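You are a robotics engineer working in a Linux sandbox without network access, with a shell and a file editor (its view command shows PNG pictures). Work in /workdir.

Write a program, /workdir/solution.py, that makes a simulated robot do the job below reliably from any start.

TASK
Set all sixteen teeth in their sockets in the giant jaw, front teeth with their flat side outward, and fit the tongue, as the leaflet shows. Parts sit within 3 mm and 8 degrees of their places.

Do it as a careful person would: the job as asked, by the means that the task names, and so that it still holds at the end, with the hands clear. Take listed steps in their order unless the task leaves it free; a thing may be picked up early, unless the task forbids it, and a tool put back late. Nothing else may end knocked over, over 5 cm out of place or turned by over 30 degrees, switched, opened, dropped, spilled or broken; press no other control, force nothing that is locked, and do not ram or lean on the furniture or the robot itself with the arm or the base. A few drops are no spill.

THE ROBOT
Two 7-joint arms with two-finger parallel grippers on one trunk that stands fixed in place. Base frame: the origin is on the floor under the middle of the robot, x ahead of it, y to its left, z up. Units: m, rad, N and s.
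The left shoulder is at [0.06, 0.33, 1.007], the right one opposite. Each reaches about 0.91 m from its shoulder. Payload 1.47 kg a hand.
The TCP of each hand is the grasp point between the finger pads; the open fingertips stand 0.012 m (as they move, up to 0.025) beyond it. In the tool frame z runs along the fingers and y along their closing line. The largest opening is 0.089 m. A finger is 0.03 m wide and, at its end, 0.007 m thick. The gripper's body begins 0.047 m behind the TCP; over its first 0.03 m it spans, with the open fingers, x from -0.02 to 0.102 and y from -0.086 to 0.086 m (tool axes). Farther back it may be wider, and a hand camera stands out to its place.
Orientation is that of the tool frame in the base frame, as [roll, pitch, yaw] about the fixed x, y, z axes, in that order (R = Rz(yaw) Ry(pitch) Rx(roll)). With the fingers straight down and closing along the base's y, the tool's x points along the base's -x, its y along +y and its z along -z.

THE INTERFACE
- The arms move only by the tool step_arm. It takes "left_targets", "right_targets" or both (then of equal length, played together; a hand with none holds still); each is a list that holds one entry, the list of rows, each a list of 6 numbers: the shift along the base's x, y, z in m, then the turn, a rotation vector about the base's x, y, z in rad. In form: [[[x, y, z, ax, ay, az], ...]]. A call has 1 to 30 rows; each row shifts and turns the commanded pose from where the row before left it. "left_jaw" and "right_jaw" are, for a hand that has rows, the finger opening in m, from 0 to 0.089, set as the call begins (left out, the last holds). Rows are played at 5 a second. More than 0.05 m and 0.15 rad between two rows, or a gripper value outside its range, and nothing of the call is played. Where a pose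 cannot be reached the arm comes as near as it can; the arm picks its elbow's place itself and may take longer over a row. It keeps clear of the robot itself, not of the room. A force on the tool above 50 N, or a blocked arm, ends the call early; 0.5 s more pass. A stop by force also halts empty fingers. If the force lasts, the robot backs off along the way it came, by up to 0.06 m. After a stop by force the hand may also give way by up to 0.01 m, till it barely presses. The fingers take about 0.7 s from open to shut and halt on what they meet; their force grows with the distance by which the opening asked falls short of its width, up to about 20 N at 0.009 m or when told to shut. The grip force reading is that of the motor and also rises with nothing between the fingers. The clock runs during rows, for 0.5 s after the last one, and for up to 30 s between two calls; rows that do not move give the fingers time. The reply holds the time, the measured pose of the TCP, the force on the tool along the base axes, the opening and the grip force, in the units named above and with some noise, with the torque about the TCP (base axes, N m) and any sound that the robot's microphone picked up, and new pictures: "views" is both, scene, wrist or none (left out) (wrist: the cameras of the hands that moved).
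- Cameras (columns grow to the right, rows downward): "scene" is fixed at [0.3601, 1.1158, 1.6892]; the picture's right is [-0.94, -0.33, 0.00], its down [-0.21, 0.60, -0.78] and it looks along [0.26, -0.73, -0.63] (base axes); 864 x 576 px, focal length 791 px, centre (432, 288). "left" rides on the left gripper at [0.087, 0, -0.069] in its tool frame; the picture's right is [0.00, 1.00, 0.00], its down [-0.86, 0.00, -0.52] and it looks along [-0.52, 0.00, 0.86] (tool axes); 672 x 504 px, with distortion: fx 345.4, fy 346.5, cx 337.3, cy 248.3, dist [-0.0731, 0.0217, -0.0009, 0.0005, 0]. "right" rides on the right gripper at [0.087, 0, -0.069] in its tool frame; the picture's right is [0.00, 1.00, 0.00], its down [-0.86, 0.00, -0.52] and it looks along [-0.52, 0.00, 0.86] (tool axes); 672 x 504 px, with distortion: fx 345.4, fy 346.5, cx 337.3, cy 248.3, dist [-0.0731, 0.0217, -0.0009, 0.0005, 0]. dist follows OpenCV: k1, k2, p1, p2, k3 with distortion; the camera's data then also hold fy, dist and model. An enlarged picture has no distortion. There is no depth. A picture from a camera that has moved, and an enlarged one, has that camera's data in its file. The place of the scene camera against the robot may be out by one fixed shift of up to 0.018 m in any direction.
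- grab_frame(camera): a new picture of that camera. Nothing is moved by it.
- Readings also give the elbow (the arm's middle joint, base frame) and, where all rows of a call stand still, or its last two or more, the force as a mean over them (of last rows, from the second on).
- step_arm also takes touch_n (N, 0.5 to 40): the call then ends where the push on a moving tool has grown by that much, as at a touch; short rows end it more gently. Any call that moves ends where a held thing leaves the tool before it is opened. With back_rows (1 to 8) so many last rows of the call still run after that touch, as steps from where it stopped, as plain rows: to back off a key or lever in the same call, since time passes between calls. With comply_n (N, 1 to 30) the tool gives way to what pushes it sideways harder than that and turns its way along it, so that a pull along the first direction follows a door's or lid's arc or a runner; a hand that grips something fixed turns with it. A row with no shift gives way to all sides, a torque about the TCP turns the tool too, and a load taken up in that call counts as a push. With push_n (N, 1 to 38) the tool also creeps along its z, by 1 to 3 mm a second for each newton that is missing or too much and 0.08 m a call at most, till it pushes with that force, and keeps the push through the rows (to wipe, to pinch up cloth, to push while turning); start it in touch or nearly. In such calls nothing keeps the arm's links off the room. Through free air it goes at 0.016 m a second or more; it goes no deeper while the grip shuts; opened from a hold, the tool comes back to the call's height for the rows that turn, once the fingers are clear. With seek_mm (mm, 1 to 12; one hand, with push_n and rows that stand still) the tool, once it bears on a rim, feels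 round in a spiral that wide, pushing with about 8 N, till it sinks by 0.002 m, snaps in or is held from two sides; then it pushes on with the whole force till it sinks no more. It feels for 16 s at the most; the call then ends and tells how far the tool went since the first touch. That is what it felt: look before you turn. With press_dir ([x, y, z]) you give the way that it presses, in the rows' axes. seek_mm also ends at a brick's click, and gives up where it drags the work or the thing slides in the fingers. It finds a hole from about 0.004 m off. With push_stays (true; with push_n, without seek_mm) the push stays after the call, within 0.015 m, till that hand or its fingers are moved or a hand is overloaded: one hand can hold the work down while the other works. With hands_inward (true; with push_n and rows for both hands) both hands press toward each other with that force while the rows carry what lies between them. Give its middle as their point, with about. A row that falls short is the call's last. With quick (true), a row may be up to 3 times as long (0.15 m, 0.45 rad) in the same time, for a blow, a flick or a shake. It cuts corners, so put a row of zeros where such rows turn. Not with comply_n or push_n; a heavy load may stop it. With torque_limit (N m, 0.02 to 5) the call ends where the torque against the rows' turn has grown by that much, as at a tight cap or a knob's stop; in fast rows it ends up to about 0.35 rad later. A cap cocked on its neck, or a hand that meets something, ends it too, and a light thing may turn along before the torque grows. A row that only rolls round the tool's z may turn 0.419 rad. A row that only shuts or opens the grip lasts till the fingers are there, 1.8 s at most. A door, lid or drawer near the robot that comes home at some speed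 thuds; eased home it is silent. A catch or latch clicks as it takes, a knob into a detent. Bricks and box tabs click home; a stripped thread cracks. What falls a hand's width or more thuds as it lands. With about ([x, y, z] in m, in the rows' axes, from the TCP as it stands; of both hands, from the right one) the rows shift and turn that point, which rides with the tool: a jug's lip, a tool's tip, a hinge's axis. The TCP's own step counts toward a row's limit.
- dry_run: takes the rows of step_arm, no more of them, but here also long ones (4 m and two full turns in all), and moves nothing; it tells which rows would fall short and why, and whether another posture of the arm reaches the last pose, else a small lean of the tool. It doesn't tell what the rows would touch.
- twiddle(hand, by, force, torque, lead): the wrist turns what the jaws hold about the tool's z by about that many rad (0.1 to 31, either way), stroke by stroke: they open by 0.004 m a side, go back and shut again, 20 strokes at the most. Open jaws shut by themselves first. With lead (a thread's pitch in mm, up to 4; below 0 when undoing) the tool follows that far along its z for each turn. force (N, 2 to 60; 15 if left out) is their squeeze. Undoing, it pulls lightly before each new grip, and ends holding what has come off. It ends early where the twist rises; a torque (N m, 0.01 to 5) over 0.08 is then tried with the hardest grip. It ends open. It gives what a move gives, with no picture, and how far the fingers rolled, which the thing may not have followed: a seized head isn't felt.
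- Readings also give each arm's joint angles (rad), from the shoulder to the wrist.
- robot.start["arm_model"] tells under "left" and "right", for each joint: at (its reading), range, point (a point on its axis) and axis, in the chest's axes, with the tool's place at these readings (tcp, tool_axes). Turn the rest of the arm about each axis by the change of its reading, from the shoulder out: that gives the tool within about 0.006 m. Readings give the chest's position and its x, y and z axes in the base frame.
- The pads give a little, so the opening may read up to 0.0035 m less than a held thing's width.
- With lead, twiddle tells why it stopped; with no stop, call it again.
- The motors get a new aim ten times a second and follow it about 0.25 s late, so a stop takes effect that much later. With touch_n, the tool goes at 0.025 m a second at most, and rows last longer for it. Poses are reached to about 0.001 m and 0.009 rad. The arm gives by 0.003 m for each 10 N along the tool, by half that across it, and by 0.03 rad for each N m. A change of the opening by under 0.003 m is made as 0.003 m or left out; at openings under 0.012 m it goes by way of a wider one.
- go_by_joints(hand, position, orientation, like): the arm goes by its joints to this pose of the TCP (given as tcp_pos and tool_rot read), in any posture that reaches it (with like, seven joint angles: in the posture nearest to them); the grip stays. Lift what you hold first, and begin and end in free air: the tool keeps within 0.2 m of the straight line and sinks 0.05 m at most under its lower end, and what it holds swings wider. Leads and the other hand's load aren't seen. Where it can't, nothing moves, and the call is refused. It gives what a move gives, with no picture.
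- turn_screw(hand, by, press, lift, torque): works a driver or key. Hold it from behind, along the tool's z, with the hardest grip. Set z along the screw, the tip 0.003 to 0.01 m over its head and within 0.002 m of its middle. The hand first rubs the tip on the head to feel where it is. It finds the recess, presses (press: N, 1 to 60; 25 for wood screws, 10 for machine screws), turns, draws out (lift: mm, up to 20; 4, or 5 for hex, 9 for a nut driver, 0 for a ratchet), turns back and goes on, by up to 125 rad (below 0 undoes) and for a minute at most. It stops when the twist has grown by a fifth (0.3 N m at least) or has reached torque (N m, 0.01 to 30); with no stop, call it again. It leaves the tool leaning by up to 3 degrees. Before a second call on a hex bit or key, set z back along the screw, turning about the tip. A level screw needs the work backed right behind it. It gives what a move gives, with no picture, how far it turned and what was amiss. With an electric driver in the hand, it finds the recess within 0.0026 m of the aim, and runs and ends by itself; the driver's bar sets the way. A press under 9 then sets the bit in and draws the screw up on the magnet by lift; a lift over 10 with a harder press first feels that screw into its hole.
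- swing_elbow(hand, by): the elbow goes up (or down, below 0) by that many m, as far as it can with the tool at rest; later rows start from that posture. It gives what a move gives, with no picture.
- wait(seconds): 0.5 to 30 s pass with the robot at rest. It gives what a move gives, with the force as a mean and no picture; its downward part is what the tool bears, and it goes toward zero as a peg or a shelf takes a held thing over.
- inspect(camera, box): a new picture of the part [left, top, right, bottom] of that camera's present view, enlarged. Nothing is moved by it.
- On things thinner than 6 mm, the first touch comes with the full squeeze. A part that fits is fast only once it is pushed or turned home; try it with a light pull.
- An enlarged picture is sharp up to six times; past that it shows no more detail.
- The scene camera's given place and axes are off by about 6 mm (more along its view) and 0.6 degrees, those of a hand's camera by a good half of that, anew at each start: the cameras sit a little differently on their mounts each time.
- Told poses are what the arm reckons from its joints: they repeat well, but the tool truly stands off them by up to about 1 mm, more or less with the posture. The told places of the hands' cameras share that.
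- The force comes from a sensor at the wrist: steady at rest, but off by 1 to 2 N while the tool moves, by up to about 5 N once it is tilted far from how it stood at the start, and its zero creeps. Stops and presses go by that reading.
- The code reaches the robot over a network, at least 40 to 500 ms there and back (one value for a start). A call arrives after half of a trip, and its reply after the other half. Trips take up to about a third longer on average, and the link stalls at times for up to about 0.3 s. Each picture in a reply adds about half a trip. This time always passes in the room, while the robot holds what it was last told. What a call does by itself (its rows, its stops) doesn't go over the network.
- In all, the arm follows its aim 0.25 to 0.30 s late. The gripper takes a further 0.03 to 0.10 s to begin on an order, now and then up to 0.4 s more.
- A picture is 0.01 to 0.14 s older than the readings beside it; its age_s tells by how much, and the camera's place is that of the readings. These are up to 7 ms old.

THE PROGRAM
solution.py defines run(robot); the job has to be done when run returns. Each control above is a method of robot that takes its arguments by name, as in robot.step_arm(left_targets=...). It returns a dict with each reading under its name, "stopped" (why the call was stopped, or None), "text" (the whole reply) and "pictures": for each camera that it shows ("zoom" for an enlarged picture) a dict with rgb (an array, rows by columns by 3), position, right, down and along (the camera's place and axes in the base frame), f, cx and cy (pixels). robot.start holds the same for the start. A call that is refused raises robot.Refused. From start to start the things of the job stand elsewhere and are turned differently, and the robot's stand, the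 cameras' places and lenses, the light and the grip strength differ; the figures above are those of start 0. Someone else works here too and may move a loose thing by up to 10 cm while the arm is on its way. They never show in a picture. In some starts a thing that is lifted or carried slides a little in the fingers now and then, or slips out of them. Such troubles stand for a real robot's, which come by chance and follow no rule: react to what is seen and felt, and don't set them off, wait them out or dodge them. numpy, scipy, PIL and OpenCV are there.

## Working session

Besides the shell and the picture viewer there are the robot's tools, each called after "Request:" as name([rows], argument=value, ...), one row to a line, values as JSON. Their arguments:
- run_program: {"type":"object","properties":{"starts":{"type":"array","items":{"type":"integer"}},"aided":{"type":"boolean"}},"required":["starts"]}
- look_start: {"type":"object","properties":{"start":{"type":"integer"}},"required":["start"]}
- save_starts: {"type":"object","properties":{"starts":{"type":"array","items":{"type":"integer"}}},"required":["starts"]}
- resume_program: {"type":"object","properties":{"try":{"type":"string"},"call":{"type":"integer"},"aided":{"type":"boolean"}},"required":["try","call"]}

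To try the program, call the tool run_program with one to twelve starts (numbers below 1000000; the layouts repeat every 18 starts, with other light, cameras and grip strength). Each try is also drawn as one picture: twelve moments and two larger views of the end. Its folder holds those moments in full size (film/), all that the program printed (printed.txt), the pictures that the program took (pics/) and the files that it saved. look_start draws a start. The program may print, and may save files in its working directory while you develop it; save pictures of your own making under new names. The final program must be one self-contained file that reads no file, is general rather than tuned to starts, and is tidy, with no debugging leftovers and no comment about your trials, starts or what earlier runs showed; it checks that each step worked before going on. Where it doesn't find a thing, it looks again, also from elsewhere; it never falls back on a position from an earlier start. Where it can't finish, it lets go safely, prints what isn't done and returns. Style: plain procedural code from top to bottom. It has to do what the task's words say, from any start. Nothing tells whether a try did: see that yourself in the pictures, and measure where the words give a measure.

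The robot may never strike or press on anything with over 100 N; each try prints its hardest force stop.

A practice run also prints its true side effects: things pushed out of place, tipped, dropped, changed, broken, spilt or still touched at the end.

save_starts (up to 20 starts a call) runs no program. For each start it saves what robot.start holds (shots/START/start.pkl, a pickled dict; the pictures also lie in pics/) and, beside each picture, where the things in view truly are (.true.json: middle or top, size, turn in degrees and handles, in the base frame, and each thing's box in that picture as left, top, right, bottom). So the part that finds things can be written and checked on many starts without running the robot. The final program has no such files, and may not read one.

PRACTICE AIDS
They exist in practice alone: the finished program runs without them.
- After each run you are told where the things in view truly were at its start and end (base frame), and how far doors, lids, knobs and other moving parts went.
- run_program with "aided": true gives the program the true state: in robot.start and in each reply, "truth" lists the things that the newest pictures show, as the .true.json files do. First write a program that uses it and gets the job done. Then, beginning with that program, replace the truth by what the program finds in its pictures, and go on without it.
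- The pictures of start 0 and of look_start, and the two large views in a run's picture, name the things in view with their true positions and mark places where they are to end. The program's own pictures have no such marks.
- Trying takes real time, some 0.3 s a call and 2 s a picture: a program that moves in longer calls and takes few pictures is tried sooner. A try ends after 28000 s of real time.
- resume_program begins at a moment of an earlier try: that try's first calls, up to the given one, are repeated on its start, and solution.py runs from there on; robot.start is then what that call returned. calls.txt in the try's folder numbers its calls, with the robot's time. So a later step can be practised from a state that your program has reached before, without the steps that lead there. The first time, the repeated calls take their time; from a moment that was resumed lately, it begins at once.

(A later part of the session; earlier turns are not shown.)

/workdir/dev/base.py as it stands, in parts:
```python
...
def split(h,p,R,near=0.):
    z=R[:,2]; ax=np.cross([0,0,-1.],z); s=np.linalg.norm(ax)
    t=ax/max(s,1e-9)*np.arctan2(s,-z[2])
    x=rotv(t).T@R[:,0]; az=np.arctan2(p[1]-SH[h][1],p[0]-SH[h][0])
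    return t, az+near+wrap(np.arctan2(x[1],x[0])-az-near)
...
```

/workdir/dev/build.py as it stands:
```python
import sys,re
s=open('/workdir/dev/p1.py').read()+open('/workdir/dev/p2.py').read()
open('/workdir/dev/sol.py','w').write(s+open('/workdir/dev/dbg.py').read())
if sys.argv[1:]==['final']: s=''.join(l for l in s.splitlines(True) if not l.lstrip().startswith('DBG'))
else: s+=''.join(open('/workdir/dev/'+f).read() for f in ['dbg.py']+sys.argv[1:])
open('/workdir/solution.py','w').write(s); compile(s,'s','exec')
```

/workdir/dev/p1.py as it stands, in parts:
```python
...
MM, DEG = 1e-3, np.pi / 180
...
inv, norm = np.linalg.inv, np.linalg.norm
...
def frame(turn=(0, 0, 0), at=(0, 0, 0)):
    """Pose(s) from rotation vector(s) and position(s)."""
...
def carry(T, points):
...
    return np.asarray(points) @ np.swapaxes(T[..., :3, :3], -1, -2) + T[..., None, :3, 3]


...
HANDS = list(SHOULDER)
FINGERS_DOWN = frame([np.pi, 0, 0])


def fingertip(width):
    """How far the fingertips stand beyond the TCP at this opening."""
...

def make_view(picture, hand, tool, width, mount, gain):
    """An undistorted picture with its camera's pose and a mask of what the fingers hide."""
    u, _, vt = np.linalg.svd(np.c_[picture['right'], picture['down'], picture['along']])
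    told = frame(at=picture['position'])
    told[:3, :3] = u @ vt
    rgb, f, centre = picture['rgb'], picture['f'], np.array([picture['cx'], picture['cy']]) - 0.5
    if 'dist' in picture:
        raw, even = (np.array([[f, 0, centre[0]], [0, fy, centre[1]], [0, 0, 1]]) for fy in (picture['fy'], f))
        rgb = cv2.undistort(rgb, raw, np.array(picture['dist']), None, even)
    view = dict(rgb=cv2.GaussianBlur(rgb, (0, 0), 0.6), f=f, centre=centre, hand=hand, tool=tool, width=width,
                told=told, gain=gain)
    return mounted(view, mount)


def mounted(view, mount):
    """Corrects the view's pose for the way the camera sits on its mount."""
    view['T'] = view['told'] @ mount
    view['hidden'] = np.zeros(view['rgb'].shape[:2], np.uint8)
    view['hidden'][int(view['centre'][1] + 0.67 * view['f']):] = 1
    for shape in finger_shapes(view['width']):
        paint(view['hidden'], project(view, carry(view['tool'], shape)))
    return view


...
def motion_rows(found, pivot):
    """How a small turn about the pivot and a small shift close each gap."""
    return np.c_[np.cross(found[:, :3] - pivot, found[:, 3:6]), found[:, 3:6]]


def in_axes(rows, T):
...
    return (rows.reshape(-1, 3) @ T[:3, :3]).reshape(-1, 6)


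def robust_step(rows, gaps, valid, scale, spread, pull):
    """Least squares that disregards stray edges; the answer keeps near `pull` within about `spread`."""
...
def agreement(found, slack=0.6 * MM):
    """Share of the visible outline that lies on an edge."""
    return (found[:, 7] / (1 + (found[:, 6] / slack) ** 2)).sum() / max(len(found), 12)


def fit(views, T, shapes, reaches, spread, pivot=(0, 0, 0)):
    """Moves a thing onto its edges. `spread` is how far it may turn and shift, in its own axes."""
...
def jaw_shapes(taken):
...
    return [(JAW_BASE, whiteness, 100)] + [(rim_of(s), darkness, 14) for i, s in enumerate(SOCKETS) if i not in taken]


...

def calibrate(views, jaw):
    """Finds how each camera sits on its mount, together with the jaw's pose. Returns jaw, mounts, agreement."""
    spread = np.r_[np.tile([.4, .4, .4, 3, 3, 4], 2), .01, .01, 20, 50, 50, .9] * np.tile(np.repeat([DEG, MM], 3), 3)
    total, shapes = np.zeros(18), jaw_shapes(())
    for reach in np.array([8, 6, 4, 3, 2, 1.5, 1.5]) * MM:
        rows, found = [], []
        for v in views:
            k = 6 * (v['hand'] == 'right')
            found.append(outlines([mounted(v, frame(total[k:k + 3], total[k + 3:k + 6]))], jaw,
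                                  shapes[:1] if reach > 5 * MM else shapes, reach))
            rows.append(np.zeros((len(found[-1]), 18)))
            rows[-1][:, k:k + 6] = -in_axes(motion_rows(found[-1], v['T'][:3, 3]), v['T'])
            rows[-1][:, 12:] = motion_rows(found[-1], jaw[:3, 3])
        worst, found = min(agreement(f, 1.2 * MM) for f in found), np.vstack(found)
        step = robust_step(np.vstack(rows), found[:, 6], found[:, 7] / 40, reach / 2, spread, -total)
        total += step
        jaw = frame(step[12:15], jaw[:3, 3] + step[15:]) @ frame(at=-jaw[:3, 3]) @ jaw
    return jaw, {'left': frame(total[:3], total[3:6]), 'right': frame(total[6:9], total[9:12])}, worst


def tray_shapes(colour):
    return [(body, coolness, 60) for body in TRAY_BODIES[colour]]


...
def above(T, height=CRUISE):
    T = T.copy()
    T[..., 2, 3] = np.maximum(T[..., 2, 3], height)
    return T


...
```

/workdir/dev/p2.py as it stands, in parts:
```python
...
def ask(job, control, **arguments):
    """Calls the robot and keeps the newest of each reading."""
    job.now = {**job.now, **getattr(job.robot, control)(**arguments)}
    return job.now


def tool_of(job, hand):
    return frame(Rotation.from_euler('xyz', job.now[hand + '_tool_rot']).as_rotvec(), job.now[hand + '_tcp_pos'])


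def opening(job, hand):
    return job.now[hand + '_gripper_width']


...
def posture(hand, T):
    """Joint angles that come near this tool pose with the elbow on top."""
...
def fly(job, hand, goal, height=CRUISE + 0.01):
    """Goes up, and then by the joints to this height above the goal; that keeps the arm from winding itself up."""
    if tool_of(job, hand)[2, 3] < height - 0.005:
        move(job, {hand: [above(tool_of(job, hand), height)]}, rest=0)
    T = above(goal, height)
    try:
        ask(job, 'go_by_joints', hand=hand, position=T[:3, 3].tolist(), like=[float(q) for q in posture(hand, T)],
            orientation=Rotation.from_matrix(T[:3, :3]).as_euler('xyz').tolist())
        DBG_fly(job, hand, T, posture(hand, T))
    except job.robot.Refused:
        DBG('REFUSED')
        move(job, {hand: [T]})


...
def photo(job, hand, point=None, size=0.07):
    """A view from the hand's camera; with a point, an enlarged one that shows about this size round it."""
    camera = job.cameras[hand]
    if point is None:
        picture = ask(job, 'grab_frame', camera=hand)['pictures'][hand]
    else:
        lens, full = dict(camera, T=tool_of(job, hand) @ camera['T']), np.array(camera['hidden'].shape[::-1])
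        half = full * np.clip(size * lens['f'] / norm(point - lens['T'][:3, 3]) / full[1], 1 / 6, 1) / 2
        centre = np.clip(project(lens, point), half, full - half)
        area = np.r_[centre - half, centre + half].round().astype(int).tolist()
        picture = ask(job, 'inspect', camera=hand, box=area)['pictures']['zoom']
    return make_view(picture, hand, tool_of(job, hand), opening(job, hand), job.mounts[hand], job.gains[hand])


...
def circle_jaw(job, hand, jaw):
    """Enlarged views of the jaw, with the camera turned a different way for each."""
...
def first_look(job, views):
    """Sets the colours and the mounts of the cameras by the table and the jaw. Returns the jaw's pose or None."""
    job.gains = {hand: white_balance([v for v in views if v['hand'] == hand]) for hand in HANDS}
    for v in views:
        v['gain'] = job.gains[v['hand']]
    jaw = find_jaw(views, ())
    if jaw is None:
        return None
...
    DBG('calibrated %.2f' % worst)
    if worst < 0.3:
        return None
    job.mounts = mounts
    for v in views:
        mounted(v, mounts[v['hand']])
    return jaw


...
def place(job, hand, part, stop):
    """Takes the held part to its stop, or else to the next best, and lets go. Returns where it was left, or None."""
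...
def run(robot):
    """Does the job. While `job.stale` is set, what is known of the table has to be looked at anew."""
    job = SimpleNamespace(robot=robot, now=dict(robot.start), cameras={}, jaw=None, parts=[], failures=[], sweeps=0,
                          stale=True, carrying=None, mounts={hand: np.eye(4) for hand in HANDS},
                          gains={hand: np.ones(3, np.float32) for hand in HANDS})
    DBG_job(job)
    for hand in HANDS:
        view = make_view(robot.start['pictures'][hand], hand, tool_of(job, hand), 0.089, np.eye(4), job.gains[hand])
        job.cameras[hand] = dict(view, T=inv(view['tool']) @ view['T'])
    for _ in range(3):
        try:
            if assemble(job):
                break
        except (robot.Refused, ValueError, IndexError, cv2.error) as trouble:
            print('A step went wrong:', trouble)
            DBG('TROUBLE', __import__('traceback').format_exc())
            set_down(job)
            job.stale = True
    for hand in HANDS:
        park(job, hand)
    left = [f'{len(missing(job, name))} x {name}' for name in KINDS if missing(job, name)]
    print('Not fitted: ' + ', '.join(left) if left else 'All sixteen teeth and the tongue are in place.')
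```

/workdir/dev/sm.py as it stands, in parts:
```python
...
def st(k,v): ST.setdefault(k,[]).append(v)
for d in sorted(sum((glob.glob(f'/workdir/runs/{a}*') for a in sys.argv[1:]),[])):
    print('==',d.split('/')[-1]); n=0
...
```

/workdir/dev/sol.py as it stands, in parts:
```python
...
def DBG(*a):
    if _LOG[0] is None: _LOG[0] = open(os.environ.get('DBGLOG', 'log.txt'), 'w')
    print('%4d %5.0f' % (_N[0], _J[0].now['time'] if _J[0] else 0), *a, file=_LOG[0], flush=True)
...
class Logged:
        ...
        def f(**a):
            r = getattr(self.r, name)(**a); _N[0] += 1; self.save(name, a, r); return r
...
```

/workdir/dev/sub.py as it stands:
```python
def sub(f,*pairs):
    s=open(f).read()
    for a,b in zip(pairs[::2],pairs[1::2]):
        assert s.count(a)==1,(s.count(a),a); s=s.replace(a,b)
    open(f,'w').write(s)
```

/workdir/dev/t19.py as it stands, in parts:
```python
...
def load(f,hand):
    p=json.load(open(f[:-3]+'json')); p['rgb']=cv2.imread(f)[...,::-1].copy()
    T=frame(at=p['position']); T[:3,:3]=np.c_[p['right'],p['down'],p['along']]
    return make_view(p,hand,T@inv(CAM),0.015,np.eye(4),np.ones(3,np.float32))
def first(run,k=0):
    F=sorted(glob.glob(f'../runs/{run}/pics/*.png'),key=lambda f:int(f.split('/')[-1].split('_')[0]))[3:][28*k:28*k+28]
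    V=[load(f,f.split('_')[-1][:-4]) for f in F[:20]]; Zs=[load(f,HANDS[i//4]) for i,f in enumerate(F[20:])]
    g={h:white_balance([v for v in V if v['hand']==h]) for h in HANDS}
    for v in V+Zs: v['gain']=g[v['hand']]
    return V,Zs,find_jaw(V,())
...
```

```bash
cd /workdir/dev; cp p1.py p1_v5.py; cp p2.py p2_v5.py; python - <<'E'
from sub import sub
s=open('p1.py').read()
a=s.index("def calibrate("); b=s.index("def tray_shapes(")
s=s[:a]+'''def sighting(view, jaw):
    """Fits the jaw in one view alone. Gives points of its outline in its own frame, and in the camera's axes the
    normals of the planes in which they are seen; none if the jaw does not show well."""
    shapes, spread = jaw_shapes(()), (1, 1, 3, 15, 15, 8)
    starts = jaw, fit([view], jaw, shapes[:1], (12, 10, 8, 6), spread)[0]
    T, found = max((fit([view], T, shapes, (5, 4, 3, 2, 1.5), spread) for T in starts), key=lambda f: agreement(f[1]))
    found = found[(found[:, 7] > 0) & (abs(found[:, 6]) < MM) & (agreement(found) > 0.5)]
    return carry(inv(T), found[:, :3]), found[:, 3:6] @ view['T'][:3, :3]


def calibrate(views, jaw):
    """Finds the jaw's pose together with each hand's errors, or None if the views do not bear them out."""
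    spread = np.r_[np.tile(ERROR_SPREAD, 2), np.array([.01, .01, 20, 50, 50, .15]) * np.repeat([DEG, MM], 3)]
    total = np.zeros(24)
    errors = {'left': total[:9], 'right': total[9:18]}
    for _ in range(3):
        rows, gaps, sound = [], [], []
        for v in views:
            points, normals = sighting(corrected(v, errors[v['hand']]), jaw)
            found, k = np.c_[carry(jaw, points), normals @ v['T'][:3, :3].T], 9 * HANDS.index(v['hand'])
            gaps.append(((v['T'][:3, 3] - found[:, :3]) * found[:, 3:]).sum(1))
            rows.append(np.zeros((len(found), 24)))
            rows[-1][:, k:k + 9] = -np.c_[in_axes(motion_rows(found, v['T'][:3, 3]), v['T']), found[:, 3:]]
            rows[-1][:, 18:] = motion_rows(found, jaw[:3, 3])
            sound += [v['hand']] * bool(len(found) and abs(gaps[-1]).mean() < 2 * MM)
        step = robust_step(np.vstack(rows), np.concatenate(gaps), 1 / 20, 5 * MM, spread, -total)
        total += step
        jaw = frame(step[18:21], jaw[:3, 3] + step[21:]) @ frame(at=-jaw[:3, 3]) @ jaw
    DBG('calibrated', [round(float(np.sqrt((g ** 2).mean())) / MM, 1) if len(g) else None for g in gaps], (total / np.r_[np.tile(np.repeat([DEG, MM, MM], 3), 2), [1] * 6])[:18])
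    return (jaw, errors) if min(map(sound.count, HANDS)) >= 2 and len(sound) >= len(views) - 2 else None


'''+s[b:]
open('p1.py','w').write(s)
sub('p1.py',
"""def make_view(picture, hand, tool, width, mount, gain):
""","""def make_view(picture, hand, tool, width, errors, gain):
""",
"""    return mounted(view, mount)
""","""    return corrected(view, errors)
""",
"""def mounted(view, mount):
    \"\"\"Corrects the view's pose for the way the camera sits on its mount.\"\"\"
    view['T'] = view['told'] @ mount
""","""def corrected(view, errors):
    \"\"\"Corrects the view's pose for the errors of its hand.\"\"\"
    view['T'] = frame(at=errors[6:]) @ view['told'] @ frame(errors[:3], errors[3:6])
""",
"""FINGERS_DOWN = frame([np.pi, 0, 0])
""","""FINGERS_DOWN = frame([np.pi, 0, 0])
# A hand's errors are the turn and the shift of the camera on its mount, and the shift of the hand from its told place.
ERROR_SPREAD = np.array([.4, .4, .4, 3, 3, 4, .7, .7, .7]) * np.repeat([DEG, MM, MM], 3)
""")
sub('p2.py',
"""def tool_of(job, hand):
    return frame(Rotation.from_euler('xyz', job.now[hand + '_tool_rot']).as_rotvec(), job.now[hand + '_tcp_pos'])
""","""def tool_of(job, hand):
    turn = Rotation.from_euler('xyz', job.now[hand + '_tool_rot']).as_rotvec()
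    return frame(turn, job.now[hand + '_tcp_pos'] + job.errors[hand][6:])
""",
"opening(job, hand), job.mounts[hand], job.gains[hand])","opening(job, hand), job.errors[hand], job.gains[hand])",
"""    T = above(goal, height)
    try:
        ask(job, 'go_by_joints', hand=hand, position=T[:3, 3].tolist(), like=[float(q) for q in posture(hand, T)],
            orientation=Rotation.from_matrix(T[:3, :3]).as_euler('xyz').tolist())
""","""    T = above(goal, height)
    try:
        ask(job, 'go_by_joints', hand=hand, position=(T[:3, 3] - job.errors[hand][6:]).tolist(),
            orientation=Rotation.from_matrix(T[:3, :3]).as_euler('xyz').tolist(),
            like=[float(q) for q in posture(hand, T)])
""",
"""    \"\"\"Sets the colours and the mounts of the cameras by the table and the jaw. Returns the jaw's pose or None.\"\"\"
""","""    \"\"\"Finds the cameras' colours and the hands' errors by the table and the jaw. Returns the jaw's pose or None.\"\"\"
""",
"""    jaw, mounts, worst = calibrate(circle_jaw(job, 'left', jaw) + circle_jaw(job, 'right', jaw), jaw)
    DBG('calibrated %.2f' % worst)
    if worst < 0.3:
        return None
    job.mounts = mounts
    for v in views:
        mounted(v, mounts[v['hand']])
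    return jaw
""","""    result = calibrate(circle_jaw(job, 'left', jaw) + circle_jaw(job, 'right', jaw), jaw)
    if result is None:
        return None
    jaw, job.errors = result
    for v in views:
        corrected(v, job.errors[v['hand']])
    return jaw
""",
"mounts={hand: np.eye(4) for hand in HANDS},","errors={hand: np.zeros(9) for hand in HANDS},",
"""        view = make_view(robot.start['pictures'][hand], hand, tool_of(job, hand), 0.089, np.eye(4), job.gains[hand])
""","""        view = make_view(robot.start['pictures'][hand], hand, tool_of(job, hand), 0.089, np.zeros(9), job.gains[hand])
""")
sub('t19.py',"0.015,np.eye(4),","0.015,np.zeros(9),")
E
python build.py; python build.py final; cat > t23.py <<'E'
from t19 import *
import time
np.set_printoptions(precision=1,linewidth=220)
OUT=[]
sol.DBG=lambda *a: OUT.append(a)
for d in sorted(sum((glob.glob(f'/workdir/runs/{a}*') for a in sys.argv[1:]),[])):
    run=d.split('/')[-1]
    try: V,Zs,jaw0=first(run)
    except Exception as e: print(run,'skip',e); continue
    t=time.time(); r=calibrate(Zs,jaw0); g,e=OUT[-1][1:]
    print(run[:3],run[9:],None if r is None else r[0][:3,3]*1e3,*g,'|',str(e).replace('  ',' '),'%.0fs'%(time.time()-t),flush=True)
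E
python t23.py 026 025
```

```text
025 84 [739.2 130.7 739.9] 0.3 0.3 0.3 0.3 0.3 0.3 0.3 0.3 | [ 0.2 0.  0.2 3.2 -1.9 5. -0.5 -0.8 1.3 0.3 0.1 0.1 -1.9 -0.4 1.2 0.5 0.8 0.4] 1s
025 85 [740.6 130.  740.1] 0.3 0.3 0.3 0.3 0.3 0.3 0.3 0.3 | [-0.3 0. -0.  0.6 -0.9 -2.5 0.2 0.4 0.1 -0.4 0.2 -0.  2.2 -4.9 -1.2 -0.2 -0.4 -1. ] 1s
025 86 [702.6  20.6 740. ] 0.3 0.3 0.3 0.3 0.3 0.3 0.3 0.3 | [-0.2 0.2 -0.2 3.  1.4 -6.5 0.9 -0.9 0.9 -0.1 0.7 -0.2 -1.1 -1.7 -3.4 -0.9 0.9 -0.7] 1s
025 87 [740.6  28.9 740. ] 0.3 0.3 0.3 0.3 0.4 0.3 0.4 0.4 | [-0.3 0.3 -0.2 -1.  0.3 -1.4 0.6 -0.2 0.7 -0.  0.3 -0.1 0.3 -3.6 9.9 -0.6 0.2 -1. ] 1s
026 100 [727.4 124.2 740.1] 0.3 0.3 0.3 0.3 0.3 0.3 0.3 0.3 | [-0.3 0.2 -0.1 -0.3 -0.  1.3 0.6 0.2 -0.1 -0.3 0.2 -0.1 2.5 -4.4 3.2 -0.6 -0.2 -0.2] 1s
026 101 [739.3 129.4 740. ] 0.3 0.3 0.3 0.3 0.3 0.3 0.3 0.3 | [-0.2 0.1 -0.1 -0.4 2.7 -1.  0.5 -0.2 0.3 -0.1 0.3 -0.1 -2.6 1.6 5.7 -0.5 0.2 0.1] 1s
026 102 [740. 129. 740.] 0.3 0.3 0.3 0.3 0.3 0.3 0.3 0.3 | [-0. -0.  0.2 2.9 -3.5 0.2 0.6 0.5 0.4 -0.4 -0.4 -0.3 1.2 1.4 -0.7 -0.6 -0.5 -0.4] 1s
026 103 [740.8 129.6 740. ] 0.3 0.3 0.3 0.3 0.4 0.3 0.3 0.3 | [-0.1 0.4 -0.3 -0.9 0.1 0.  0.4 1.  0.7 -0.1 -0.3 -0.2 -3.3 2.4 1.5 -0.4 -1. -0.9] 1s
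026 104 [702.2  21.  740. ] 0.5 0.4 0.4 0.4 0.3 0.3 0.3 0.3 | [-0. -0.4 0.4 0.9 3.4 4.5 0.5 -0.3 0.1 -0.1 0.1 -0.2 -1.6 1.8 -2.8 -0.5 0.3 -0.5] 1s
026 105 [740.3  30.8 740.1] 0.4 0.3 0.4 0.5 0.4 0.3 0.3 0.4 | [-0.  0.1 0.1 -1.8 3.9 3.5 1.2 -0.1 1.8 -0.5 -0.1 -0.7 2.4 -2.8 6.6 -1.2 0.1 -1.9] 1s
```

```bash
cd /workdir; df -h . | tail -1; wc -l solution.py dev/p1.py dev/p2.py; awk 'length>120' solution.py | head; grep -n "DBG" solution.py | head; ls runs | tail -20
```

```text
/dev/vda        252G   19G   64G  23% /
  1538 solution.py
  1037 dev/p1.py
   523 dev/p2.py
  3098 total
023_start78
023_start79
023_start80
023_start81
023_start82
024_start78
024_start79
024_start82
024_start83
024_start84
025_start84
025_start85
025_start86
025_start87
026_start100
026_start101
026_start102
026_start103
026_start104
026_start105
```

```bash
cd /workdir; cat solution.py | sed -n 1,420p
```

```text
"""Sets the sixteen teeth and the tongue into the giant teaching jaw.

The hand cameras sweep the table and are calibrated on the jaw. Every part is located by fitting its
outline in several pictures. A planner picks a grip that is free and within reach both where the part
is and where it goes, by way of an empty tray hole or the table where one grip will not do.
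Poses are 4 x 4 matrices; model sizes are in mm, all else in m and rad.
"""
from types import SimpleNamespace

import cv2
import numpy as np
from scipy import ndimage
from scipy.spatial.transform import Rotation

MM, DEG = 1e-3, np.pi / 180
TABLE = 0.74
inv, norm = np.linalg.inv, np.linalg.norm
cv2.setNumThreads(1)


# ---------------------------------------------------------------- geometry

def frame(turn=(0, 0, 0), at=(0, 0, 0)):
    """Pose(s) from rotation vector(s) and position(s)."""
    turn, at = np.asarray(turn, float), np.asarray(at, float)
    T = np.zeros(np.broadcast_shapes(turn.shape[:-1], at.shape[:-1]) + (4, 4))
    T[..., :3, :3] = Rotation.from_rotvec(turn.reshape(-1, 3)).as_matrix().reshape(turn.shape + (3,))
    T[..., :3, 3], T[..., 3, 3] = at, 1
    return T


def carry(T, points):
    """Points given in the frame T, in the frame that T is given in."""
    return np.asarray(points) @ np.swapaxes(T[..., :3, :3], -1, -2) + T[..., None, :3, 3]


def raised(T, height):
    return frame(at=[0, 0, height]) @ T


def turn_of(T):
    """Rotation vector of a pose."""
    return Rotation.from_matrix(T[..., :3, :3]).as_rotvec()


def apart(A, B):
    """Distance and angle between poses."""
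    cosine = ((A[..., :3, :3] * B[..., :3, :3]).sum((-1, -2)) - 1) / 2
    return norm(A[..., :3, 3] - B[..., :3, 3], axis=-1), np.arccos(np.clip(cosine, -1, 1))


def close(A, B, mm, degrees):
    distance, angle = apart(A, B)
    return (distance < mm * MM) & (angle < degrees * DEG)


def grid(*axes):
    return np.stack(np.meshgrid(*axes, indexing='ij'), -1).reshape(-1, len(axes))


def box(xs, ys, zs):
    """All points with these coordinates in mm."""
    return grid(xs, ys, zs) * MM


def ring(z, half, front, back, power, taper, count=24):
    """A level superellipse that is wider toward +y by the taper."""
    angle = np.arange(count) * 2 * np.pi / count
    u, w = (np.sign(c) * abs(c) ** (2 / power) for c in (np.cos(angle), np.sin(angle)))
    return np.c_[half * u * (1 + taper * w), (front - back + (front + back) * w) / 2, np.full(count, z)] * MM


def loft(*rings):
    return np.vstack([ring(*r) for r in rings])


# ---------------------------------------------------------------- colours

def whiteness(c):
    return (1.7 * c.min(-1) - 0.7 * c.max(-1)) / 120


def darkness(c):
    return -np.log(c.max(-1) + 10)


def redness(c):
    return 2 * np.log((c[..., 0] + 5) / (c[..., 1] + 5))


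def coolness(c):
    return np.log((c[..., 1] + c[..., 2] + 20) / (2 * c[..., 0] + 20))


def likeness(c):
    """For rows of colours that start inside a thing: falls as the colour changes."""
    c = np.log(c + 10)
    return -1.5 * norm(c - c[..., :3, :].mean(-2, keepdims=True), axis=-1)


OTHER, WOOD, PALE, RED, BLUE, TEAL, UNSEEN = range(7)


def colour_classes(rgb):
    r, g, b = np.moveaxis(rgb, -1, 0)
    top, low = np.maximum(np.maximum(r, g), b), np.minimum(np.minimum(r, g), b)
    return np.select([(low > 0.74 * top) & (top > 80),
                      (r > 1.3 * g) & (b > 0.88 * g) & (r > 45),
                      (r > 1.14 * g) & (r < 1.42 * g) & (g > 1.3 * b) & (g < 1.75 * b) & (r > 45),
                      (b > 1.5 * r) & (b > 1.25 * g) & (b > 40),
                      (g > 1.5 * r) & (b < 1.25 * g) & (g > 35)],
                     [PALE, RED, WOOD, BLUE, TEAL], OTHER).astype(np.uint8)


def white_balance(views):
    """Gains that give the table its standard colour."""
    r, g, b = np.vstack([v['rgb'][::4, ::4].reshape(-1, 3) for v in views]).T + 1.0
    wood = (r > g) & (r < 1.6 * g) & (g > 1.2 * b) & (r > 50)
    if wood.sum() < 500:
        return np.ones(3, np.float32)
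    return np.float32([1.235 / np.median((r / g)[wood]), 1, np.median((g / b)[wood]) / 1.47])


# ---------------------------------------------------------------- the kit
# A part's origin is the tip of its root; z runs up to the crown and y points out of the mouth.
# The rim is that of its socket; a part with two ends fits either way round.
# Fallen over, it lies at one of a few tilts, each given with how rare it is.
# Its feature is the colour that marks its outline, its field the size that a close picture of it shows.

X, Y, Z = np.eye(3)
KINDS = {
    'incisor': dict(
        crown=loft((25.9, 5.5, 7.2, 7.2, 3, .19), (27, 5.9, 7.4, 7.4, 3, .2), (29.6, 6.7, 8.3, 8.3, 3, .24),
                   (33.3, 7.6, 8.7, 8.4, 3, .23), (38.9, 8.2, 8.2, 7.7, 3, .25), (42, 8.9, 7.2, 3.3, 3, .07),
                   (47, 9.05, 5.7, 1.2, 3, .06), (50.6, 8.85, 5.1, .6, 3, .05), (53.8, 7.9, 4.5, -2.4, 3, .05)),
        root=loft((0, 1.8, 3, 3, 4, .25), (1.5, 2.6, 4.1, 4.1, 4, .25), (26, 5.05, 6.5, 6.5, 4, .25)),
        rim=ring(0, 5.3, 6.64, 6.64, 5, .26), ends=1, lies=((80, 3), (180, 15))),
    'canine': dict(
        crown=loft((26.2, 7.1, 9.5, 9.5, 2.5, .2), (27, 7.5, 9.85, 9.5, 2.5, .2), (30, 8.4, 10.7, 10.7, 2.5, .18),
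                   (34, 9.7, 11.3, 11.2, 2.5, .17), (39.8, 10.7, 11.3, 10.7, 2.5, .15), (44, 10.8, 10.4, 9.1, 2.5, .12),
                   (48, 10.3, 9.3, 6.7, 2.5, .1), (53.8, 6.8, 7.6, 2.3, 2.5, .1), (58.8, 1.9, 5.9, -2.8, 2.5, .1)),
        root=loft((0, 2.6, 4.3, 4.3, 4, .23), (1.5, 3.6, 5.6, 5.6, 4, .23), (26, 6.8, 8.9, 8.9, 4, .23)),
        rim=ring(0, 6.96, 9, 9, 5, .23), ends=1, lies=((80, 3), (180, 15))),
    'premolar': dict(
        crown=loft((25.8, 7.1, 10.6, 10.6, 2.5, 0), (27.4, 9.2, 11.1, 11.1, 2.5, 0), (31.8, 10.6, 12.7, 12.7, 2.5, 0),
                   (34, 10.85, 12.8, 12.8, 2.5, 0), (39.5, 11.1, 12.75, 12.75, 2.5, 0), (43.6, 10.6, 12, 12, 2.6, 0),
                   (44.9, 8.9, 11.7, 11.7, 2.8, 0), (47.1, 4.9, 10.4, 10.4, 3.2, 0), (49.6, .1, 8.9, 8.9, 3.7, 0)),
        root=loft((0, 2.7, 4.9, 4.9, 4, 0), (1.5, 3.7, 6.2, 6.2, 4, 0), (26, 6.8, 9.9, 9.9, 4, 0)),
        rim=ring(0, 7.2, 10.16, 10.16, 4.7, 0), ends=2, lies=((80, 3), (180, 15))),
    'molar': dict(
        crown=loft((25.9, 13.7, 11, 11, 3.15, 0), (27.3, 14.7, 12.7, 12.7, 3.15, 0), (31.5, 16.2, 14.7, 14.7, 3.15, 0),
                   (34.1, 16.7, 14.8, 14.8, 3.15, 0), (39, 16.9, 14.7, 14.7, 3.15, 0), (42.4, 16.3, 13.8, 13.8, 3.2, 0),
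                   (44.6, 14.6, 12.4, 12.4, 4.3, 0), (47.4, 10.7, 9.8, 9.8, 9.5, 0)),
        root=loft((0, 8.7, 5.4, 5.4, 4, 0), (1.5, 9.8, 6.7, 6.7, 4, 0), (26, 13.5, 10.6, 10.6, 4, 0)),
        rim=ring(0, 13.7, 10.75, 10.75, 4.8, 0), ends=2, lies=((80, 3), (180, 6))),
    'tongue': dict(
        crown=loft(*[(z, a, f, f, 2.8, -.1) for z, a, f in ((18.5, 12.6, 25), (20, 17.3, 35), (24, 22.5, 43.2),
                     (28, 23.7, 46.1), (32, 23.4, 45.2), (36, 21.8, 41.4), (38.5, 18, 32.8), (40, 5, 12))]),
        root=loft((0, 6.5, 17, 17, 12, 0), (19, 8.2, 19.5, 19.5, 12, 0)),
        rim=ring(0, 7.74, 18.23, 18.23, 12, 0), ends=1, lies=((42, 3), (57, 3), (175, 3))),
}
for name, kind in KINDS.items():
    kind['feature'], kind['field'] = (redness, 0.13) if name == 'tongue' else (whiteness, 0.07)
    kind['body'] = np.vstack([kind['crown'], kind['root']])
    kind['middle'] = (kind['crown'].min(0) + kind['crown'].max(0)) / 2
TEETH = list(KINDS)[:4]

# The jaw's frame lies on the table under its middle, with x toward its back.
ARCH = [('incisor', -80.5, 9.1, 14.2), ('incisor', -72.5, 25.5, 36.5), ('canine', -57.8, 40.1, 52.1),
        ('premolar', -38.3, 52.4, 62.3), ('premolar', -16.7, 62, 69.4), ('molar', 11.6, 70.7, 76.1),
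        ('molar', 46.6, 77.2, 82.1), ('molar', 81.3, 80.2, 88.2)]
SOCKETS = [dict(kind=name, depth=0.025, T=frame([0, 0, (90 - side * out) * DEG], [u * MM, side * v * MM, 0.019]))
           for name, u, v, out in ARCH for side in (1, -1)]
SOCKETS.append(dict(kind='tongue', depth=0.0163, T=frame([0, 0, 90 * DEG], [0.0259, 0, 0.018])))
JAW_BASE = np.vstack([ring(z, *[15.6] * 3, 2, 0) + [u * MM, side * v * MM, 0] for z in (0, 14.2)
                      for u, v in ((-95.1, 49), (-14.2, 97.1), (95.3, 94.5)) for side in (1, -1)])
TRAY_BLOCK = box((-59.2, 59.2), (-109.7, 109.7), (0, 24.7))
TRAY_BODIES = {TEAL: [TRAY_BLOCK], BLUE: [TRAY_BLOCK, box((-59.2, 131.3), (-109.7, 109.7), (0, 4.7))]}
TONGUE_HOLDER = box((90, 118), (-24.5, 24.5), (0, 22))
HOLES = [dict(kind=TEETH[number], depth=0.0197, T=frame([0, 0, 90 * DEG], at * MM), on=colour)
         for colour, numbers in ((TEAL, (1, 0, 3, 2, 3, 3, 2, 0)), (BLUE, (3, 2, 0, 3, 2, 0, 3, 1)))
         for number, at in zip(numbers, grid((-30, 30), (-82.5, -27.5, 27.5, 82.5), (5,)))]


def rim_of(socket):
    return carry(raised(socket['T'], socket['depth']), KINDS[socket['kind']]['rim'])


def jaw_solids():
    """Convex pieces that enclose the jaw: base, floor, tongue mount and the gum from socket to socket."""
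    posts = []
    for s in SOCKETS[14::-2] + SOCKETS[1:16:2]:
        a, f = KINDS[s['kind']]['rim'].max(0)[:2] / MM
        posts.append(carry(s['T'], loft((25.3, a + 6, f + 3.5, f + 3.5, 5, 0), (15, a + 6, f + 7, f + 7, 5, 0),
                                        (5, a + 6, f + 10, f + 10, 5, 0))))
    floor = np.vstack(posts) * [1, 1, 0] + [0, 0, 0.018]
    return [JAW_BASE, floor, box((1, 51), (-14.5, 14.5), (0, 37))] + [np.vstack(p) for p in zip(posts, posts[1:])]


JAW_SOLIDS = jaw_solids()

# ---------------------------------------------------------------- the robot's build

SHOULDER = {'left': np.array([0.06, 0.33, 1.007]), 'right': np.array([0.06, -0.33, 1.007])}
HANDS = list(SHOULDER)
FINGERS_DOWN = frame([np.pi, 0, 0])
# A hand's errors are the turn and the shift of the camera on its mount, and the shift of the hand from its told place.
ERROR_SPREAD = np.array([.4, .4, .4, 3, 3, 4, .7, .7, .7]) * np.repeat([DEG, MM, MM], 3)


def fingertip(width):
    """How far the fingertips stand beyond the TCP at this opening."""
    return np.sqrt(0.055 ** 2 - (width / 2 - 0.009) ** 2) - 0.03004


def finger_shapes(width):
    """Convex pieces that enclose the fingers, in the tool frame."""
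    tip, gap = fingertip(width) / MM, width / 2 / MM
    shapes = [box((-15.5, 15.5), (gap - .3, gap + 8), (tip + 1.5, tip - 38)),
              box((-9, 9), (gap, gap + 13.5), (tip - 7, tip - 45)),
              np.r_[box((-15, 15), (gap, gap + 22), (tip - 38,)), box((-15, 15), (0, gap + 50), (tip - 72,))]]
    return [s * [1, side, 1] for s in shapes for side in (1, -1)]


# ---------------------------------------------------------------- pictures

def make_view(picture, hand, tool, width, errors, gain):
    """An undistorted picture with its camera's pose and a mask of what the fingers hide."""
    u, _, vt = np.linalg.svd(np.c_[picture['right'], picture['down'], picture['along']])
    told = frame(at=picture['position'])
    told[:3, :3] = u @ vt
    rgb, f, centre = picture['rgb'], picture['f'], np.array([picture['cx'], picture['cy']]) - 0.5
    if 'dist' in picture:
        raw, even = (np.array([[f, 0, centre[0]], [0, fy, centre[1]], [0, 0, 1]]) for fy in (picture['fy'], f))
        rgb = cv2.undistort(rgb, raw, np.array(picture['dist']), None, even)
    view = dict(rgb=cv2.GaussianBlur(rgb, (0, 0), 0.6), f=f, centre=centre, hand=hand, tool=tool, width=width,
                told=told, gain=gain)
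    return corrected(view, errors)


def corrected(view, errors):
    """Corrects the view's pose for the errors of its hand."""
    view['T'] = frame(at=errors[6:]) @ view['told'] @ frame(errors[:3], errors[3:6])
    view['hidden'] = np.zeros(view['rgb'].shape[:2], np.uint8)
    view['hidden'][int(view['centre'][1] + 0.67 * view['f']):] = 1
    for shape in finger_shapes(view['width']):
        paint(view['hidden'], project(view, carry(view['tool'], shape)))
    return view


def paint(image, points, value=1):
    """Fills the convex hull of the points."""
    hull = cv2.convexHull(np.clip(points, -1e4, 1e4).astype(np.float32))
    cv2.fillConvexPoly(image, np.round(hull * 16).astype(np.int32), value, shift=4)


def project(view, points):
    q = (points - view['T'][:3, 3]) @ view['T'][:3, :3]
    return q[..., :2] / np.maximum(q[..., 2:], 0.01) * view['f'] + view['centre']


def sample(image, uv, outside=0, mode=cv2.INTER_NEAREST):
    uv = uv.astype(np.float32)
    return cv2.remap(image, uv[..., 0], uv[..., 1], mode, borderValue=outside)


def classes(view):
    """The colour class of each pixel."""
    if 'classes' not in view:
        view['classes'] = colour_classes(view['rgb'] * view['gain'])
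    return np.where(view['hidden'], np.uint8(UNSEEN), view['classes'])


def edges(view, body, feature, reach, count=32):
    """Looks for the outline of a convex body within reach of where it is expected.

    One row per visible outline point: the point, the normal of the plane through the camera and the edge found,
    the point's distance from that plane, and 1 if there was an edge at all.
    """
    uv, eye, axes = project(view, body), view['T'][:3, 3], view['T'][:3, :3]
    if (uv.max(0) < 0).any() or (uv.min(0) > view['hidden'].shape[::-1]).any():
        return np.zeros((0, 8))
    a = cv2.convexHull(uv.astype(np.float32), returnPoints=False)[:, 0]
    b = np.r_[a[1:], a[0]]
    side = uv[b] - uv[a]
    length = np.hypot(*side.T) + 1e-9
    run = np.cumsum(length)
    along = (np.arange(count) + 0.5) / count * run[-1]
    k = np.searchsorted(run, along)
    points = body[b[k]] + (body[a[k]] - body[b[k]]) * ((run[k] - along) / length[k])[:, None]
    pixel, out = project(view, points), side[k, ::-1] * [1, -1] / length[k, None]
    span = max(reach * view['f'] / max((points[0] - eye) @ axes[:, 2], 0.03), 1.5)
    offset = np.arange(-12, 13) * (span + 1) / 12
    lag = max(1, int(round(11 / (span + 1))))
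    probes = pixel[:, None] + out[:, None] * offset[:, None]
    seen = sample(view['hidden'], probes, 1).max(1) == 0
    profile = feature(sample(view['rgb'], probes, 0, cv2.INTER_LINEAR) * view['gain'])
    drop, offset = profile[:, :-2 * lag] - profile[:, 2 * lag:], offset[lag:-lag]
    best = (drop * np.exp(-0.5 * (offset / span) ** 2)).argmax(1)[:, None]
    step = np.take_along_axis(drop, best, 1)
    weight = np.maximum(drop - step / 2, 0) * (abs(np.arange(len(offset)) - best) <= lag + 1) + 1e-9
    edge = pixel + out * (weight @ offset / weight.sum(1))[:, None]
    normal = np.c_[out, -((edge - view['centre']) * out).sum(1) / view['f']] @ axes.T
    normal /= norm(normal, axis=1)[:, None] + 1e-12
    return np.c_[points, normal, ((eye - points) * normal).sum(1), step > 0.12][seen]


def outlines(views, T, shapes, reach):
    """The edges of a thing in all views. A shape is a convex body, its colour feature and a count of points."""
    return np.vstack([np.zeros((0, 8))] + [edges(v, carry(T, body), feature, reach, count)
                                           for v in views for body, feature, count in shapes])


def motion_rows(found, pivot):
    """How a small turn about the pivot and a small shift close each gap."""
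    return np.c_[np.cross(found[:, :3] - pivot, found[:, 3:6]), found[:, 3:6]]


def in_axes(rows, T):
    """The same rows for a turn and a shift in the axes of T."""
    return (rows.reshape(-1, 3) @ T[:3, :3]).reshape(-1, 6)


def robust_step(rows, gaps, valid, scale, spread, pull):
    """Least squares that disregards stray edges; the answer keeps near `pull` within about `spread`."""
    step = np.zeros(len(spread))
    for wide in (3, 1.5, 1):
        weight = valid / (1 + ((gaps - rows @ step) / (wide * scale)) ** 2) ** 2 / (0.4 * MM) ** 2
        step = np.linalg.solve(rows.T * weight @ rows + np.diag(spread ** -2.), rows.T @ (weight * gaps)
                               + pull / spread ** 2)
    return step


def agreement(found, slack=0.6 * MM):
    """Share of the visible outline that lies on an edge."""
    return (found[:, 7] / (1 + (found[:, 6] / slack) ** 2)).sum() / max(len(found), 12)


def fit(views, T, shapes, reaches, spread, pivot=(0, 0, 0)):
    """Moves a thing onto its edges. `spread` is how far it may turn and shift, in its own axes."""
    spread, total = np.array(spread) * np.repeat([DEG, MM], 3), np.zeros(6)
    for reach in np.array(reaches) * MM:
        found = outlines(views, T, shapes, reach)
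        rows = in_axes(motion_rows(found, carry(T, [pivot])[0]), T)
        step = robust_step(rows, found[:, 6], found[:, 7], reach / 3, spread, -total)
        total += step
        T = T @ frame(step[:3], step[3:] + pivot) @ frame(at=-np.array(pivot))
    return T, outlines(views, T, shapes, 1.5 * MM)


# ---------------------------------------------------------------- the table, the jaw and the trays

CELL = 0.004
ON_TABLE = (.01, .01, 20, 50, 50, .01)
LOW_CLUTTER = 0.08
MAP_X, MAP_Y = np.arange(0.40, 1.16, CELL), np.arange(-0.70, 0.90, CELL)


def on_grid(points, cell=CELL):
    """Column and row of points on the map."""
    return (points[..., 1::-1] - [MAP_Y[0], MAP_X[0]]) / cell


def on_plane(view, image, z, outside):
    """The image as it falls on the level plane z, on the map's grid (rows along x)."""
    corner = np.array([MAP_X[0], MAP_Y[0], z]) - view['T'][:3, 3]
    lens = np.array([[view['f'], 0, view['centre'][0]], [0, view['f'], view['centre'][1]], [0, 0, 1]])
    to_pixel = lens @ view['T'][:3, :3].T @ np.c_[[0, CELL, 0], [CELL, 0, 0], corner]
    return cv2.warpPerspective(image, to_pixel, (len(MAP_Y), len(MAP_X)), borderValue=outside,
                               flags=cv2.INTER_NEAREST | cv2.WARP_INVERSE_MAP)


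def colour_share(views, z, colour, covers=()):
    """For each cell of the map, the share of views that see this colour there, not counting what covers it."""
    seen = np.array([on_plane(v, classes(v), z, UNSEEN) for v in views])
    counted = ~np.isin(seen, (UNSEEN,) + covers)
    return ((seen == colour).sum(0) / np.maximum(counted.sum(0), 2)).astype(np.float32)


def places(share, body, turns):
    """The few poses on the table at which the body's footprint best matches a patch of the map."""
    best, turned = np.zeros_like(share), np.zeros_like(share)
    for turn in turns:
        inside = np.zeros((91, 91), np.uint8)
        paint(inside, carry(frame([0, 0, turn]), body)[:, 1::-1] / CELL + 45)
        border = cv2.dilate(inside, np.ones((7, 7), np.uint8)) - inside
        match = cv2.filter2D(share, -1, inside / inside.sum() - border / border.sum(), borderType=cv2.BORDER_CONSTANT)
        turned[match > best] = turn
        best = np.maximum(best, match)
    peaks = np.argwhere((best == ndimage.maximum_filter(best, 41)) & (best > 0.3))
    return [frame([0, 0, turned[i, j]], [MAP_X[i], MAP_Y[j], TABLE]) for i, j in peaks[:6]]


def find_on_table(views, share, body, shapes, turns):
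    """Pose of a big flat thing, from a map of its colour, or None."""
    best, pose = 0.35, None
    for T in places(share, body, turns):
        T, _ = fit(views, T, shapes[:1], (12, 10, 6), ON_TABLE)
        T, found = fit(views, T, shapes, (4, 3, 2), ON_TABLE)
        if agreement(found, 2 * MM) > best:
            best, pose = agreement(found, 2 * MM), T
    return pose


def jaw_shapes(taken):
    """The jaw's base and the rims of all sockets but those taken."""
    return [(JAW_BASE, whiteness, 100)] + [(rim_of(s), darkness, 14) for i, s in enumerate(SOCKETS) if i not in taken]


def find_jaw(views, taken):
    gum = colour_share(views, TABLE + 0.025, RED)
    return find_on_table(views, gum, JAW_SOLIDS[1], jaw_shapes(taken), np.arange(-180, 180, 4) * DEG)


def sighting(view, jaw):
    """Fits the jaw in one view alone. Gives points of its outline in its own frame, and in the camera's axes the
    normals of the planes in which they are seen; none if the jaw does not show well."""
    shapes, spread = jaw_shapes(()), (1, 1, 3, 15, 15, 8)
    starts = jaw, fit([view], jaw, shapes[:1], (12, 10, 8, 6), spread)[0]
    T, found = max((fit([view], T, shapes, (5, 4, 3, 2, 1.5), spread) for T in starts), key=lambda f: agreement(f[1]))
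```

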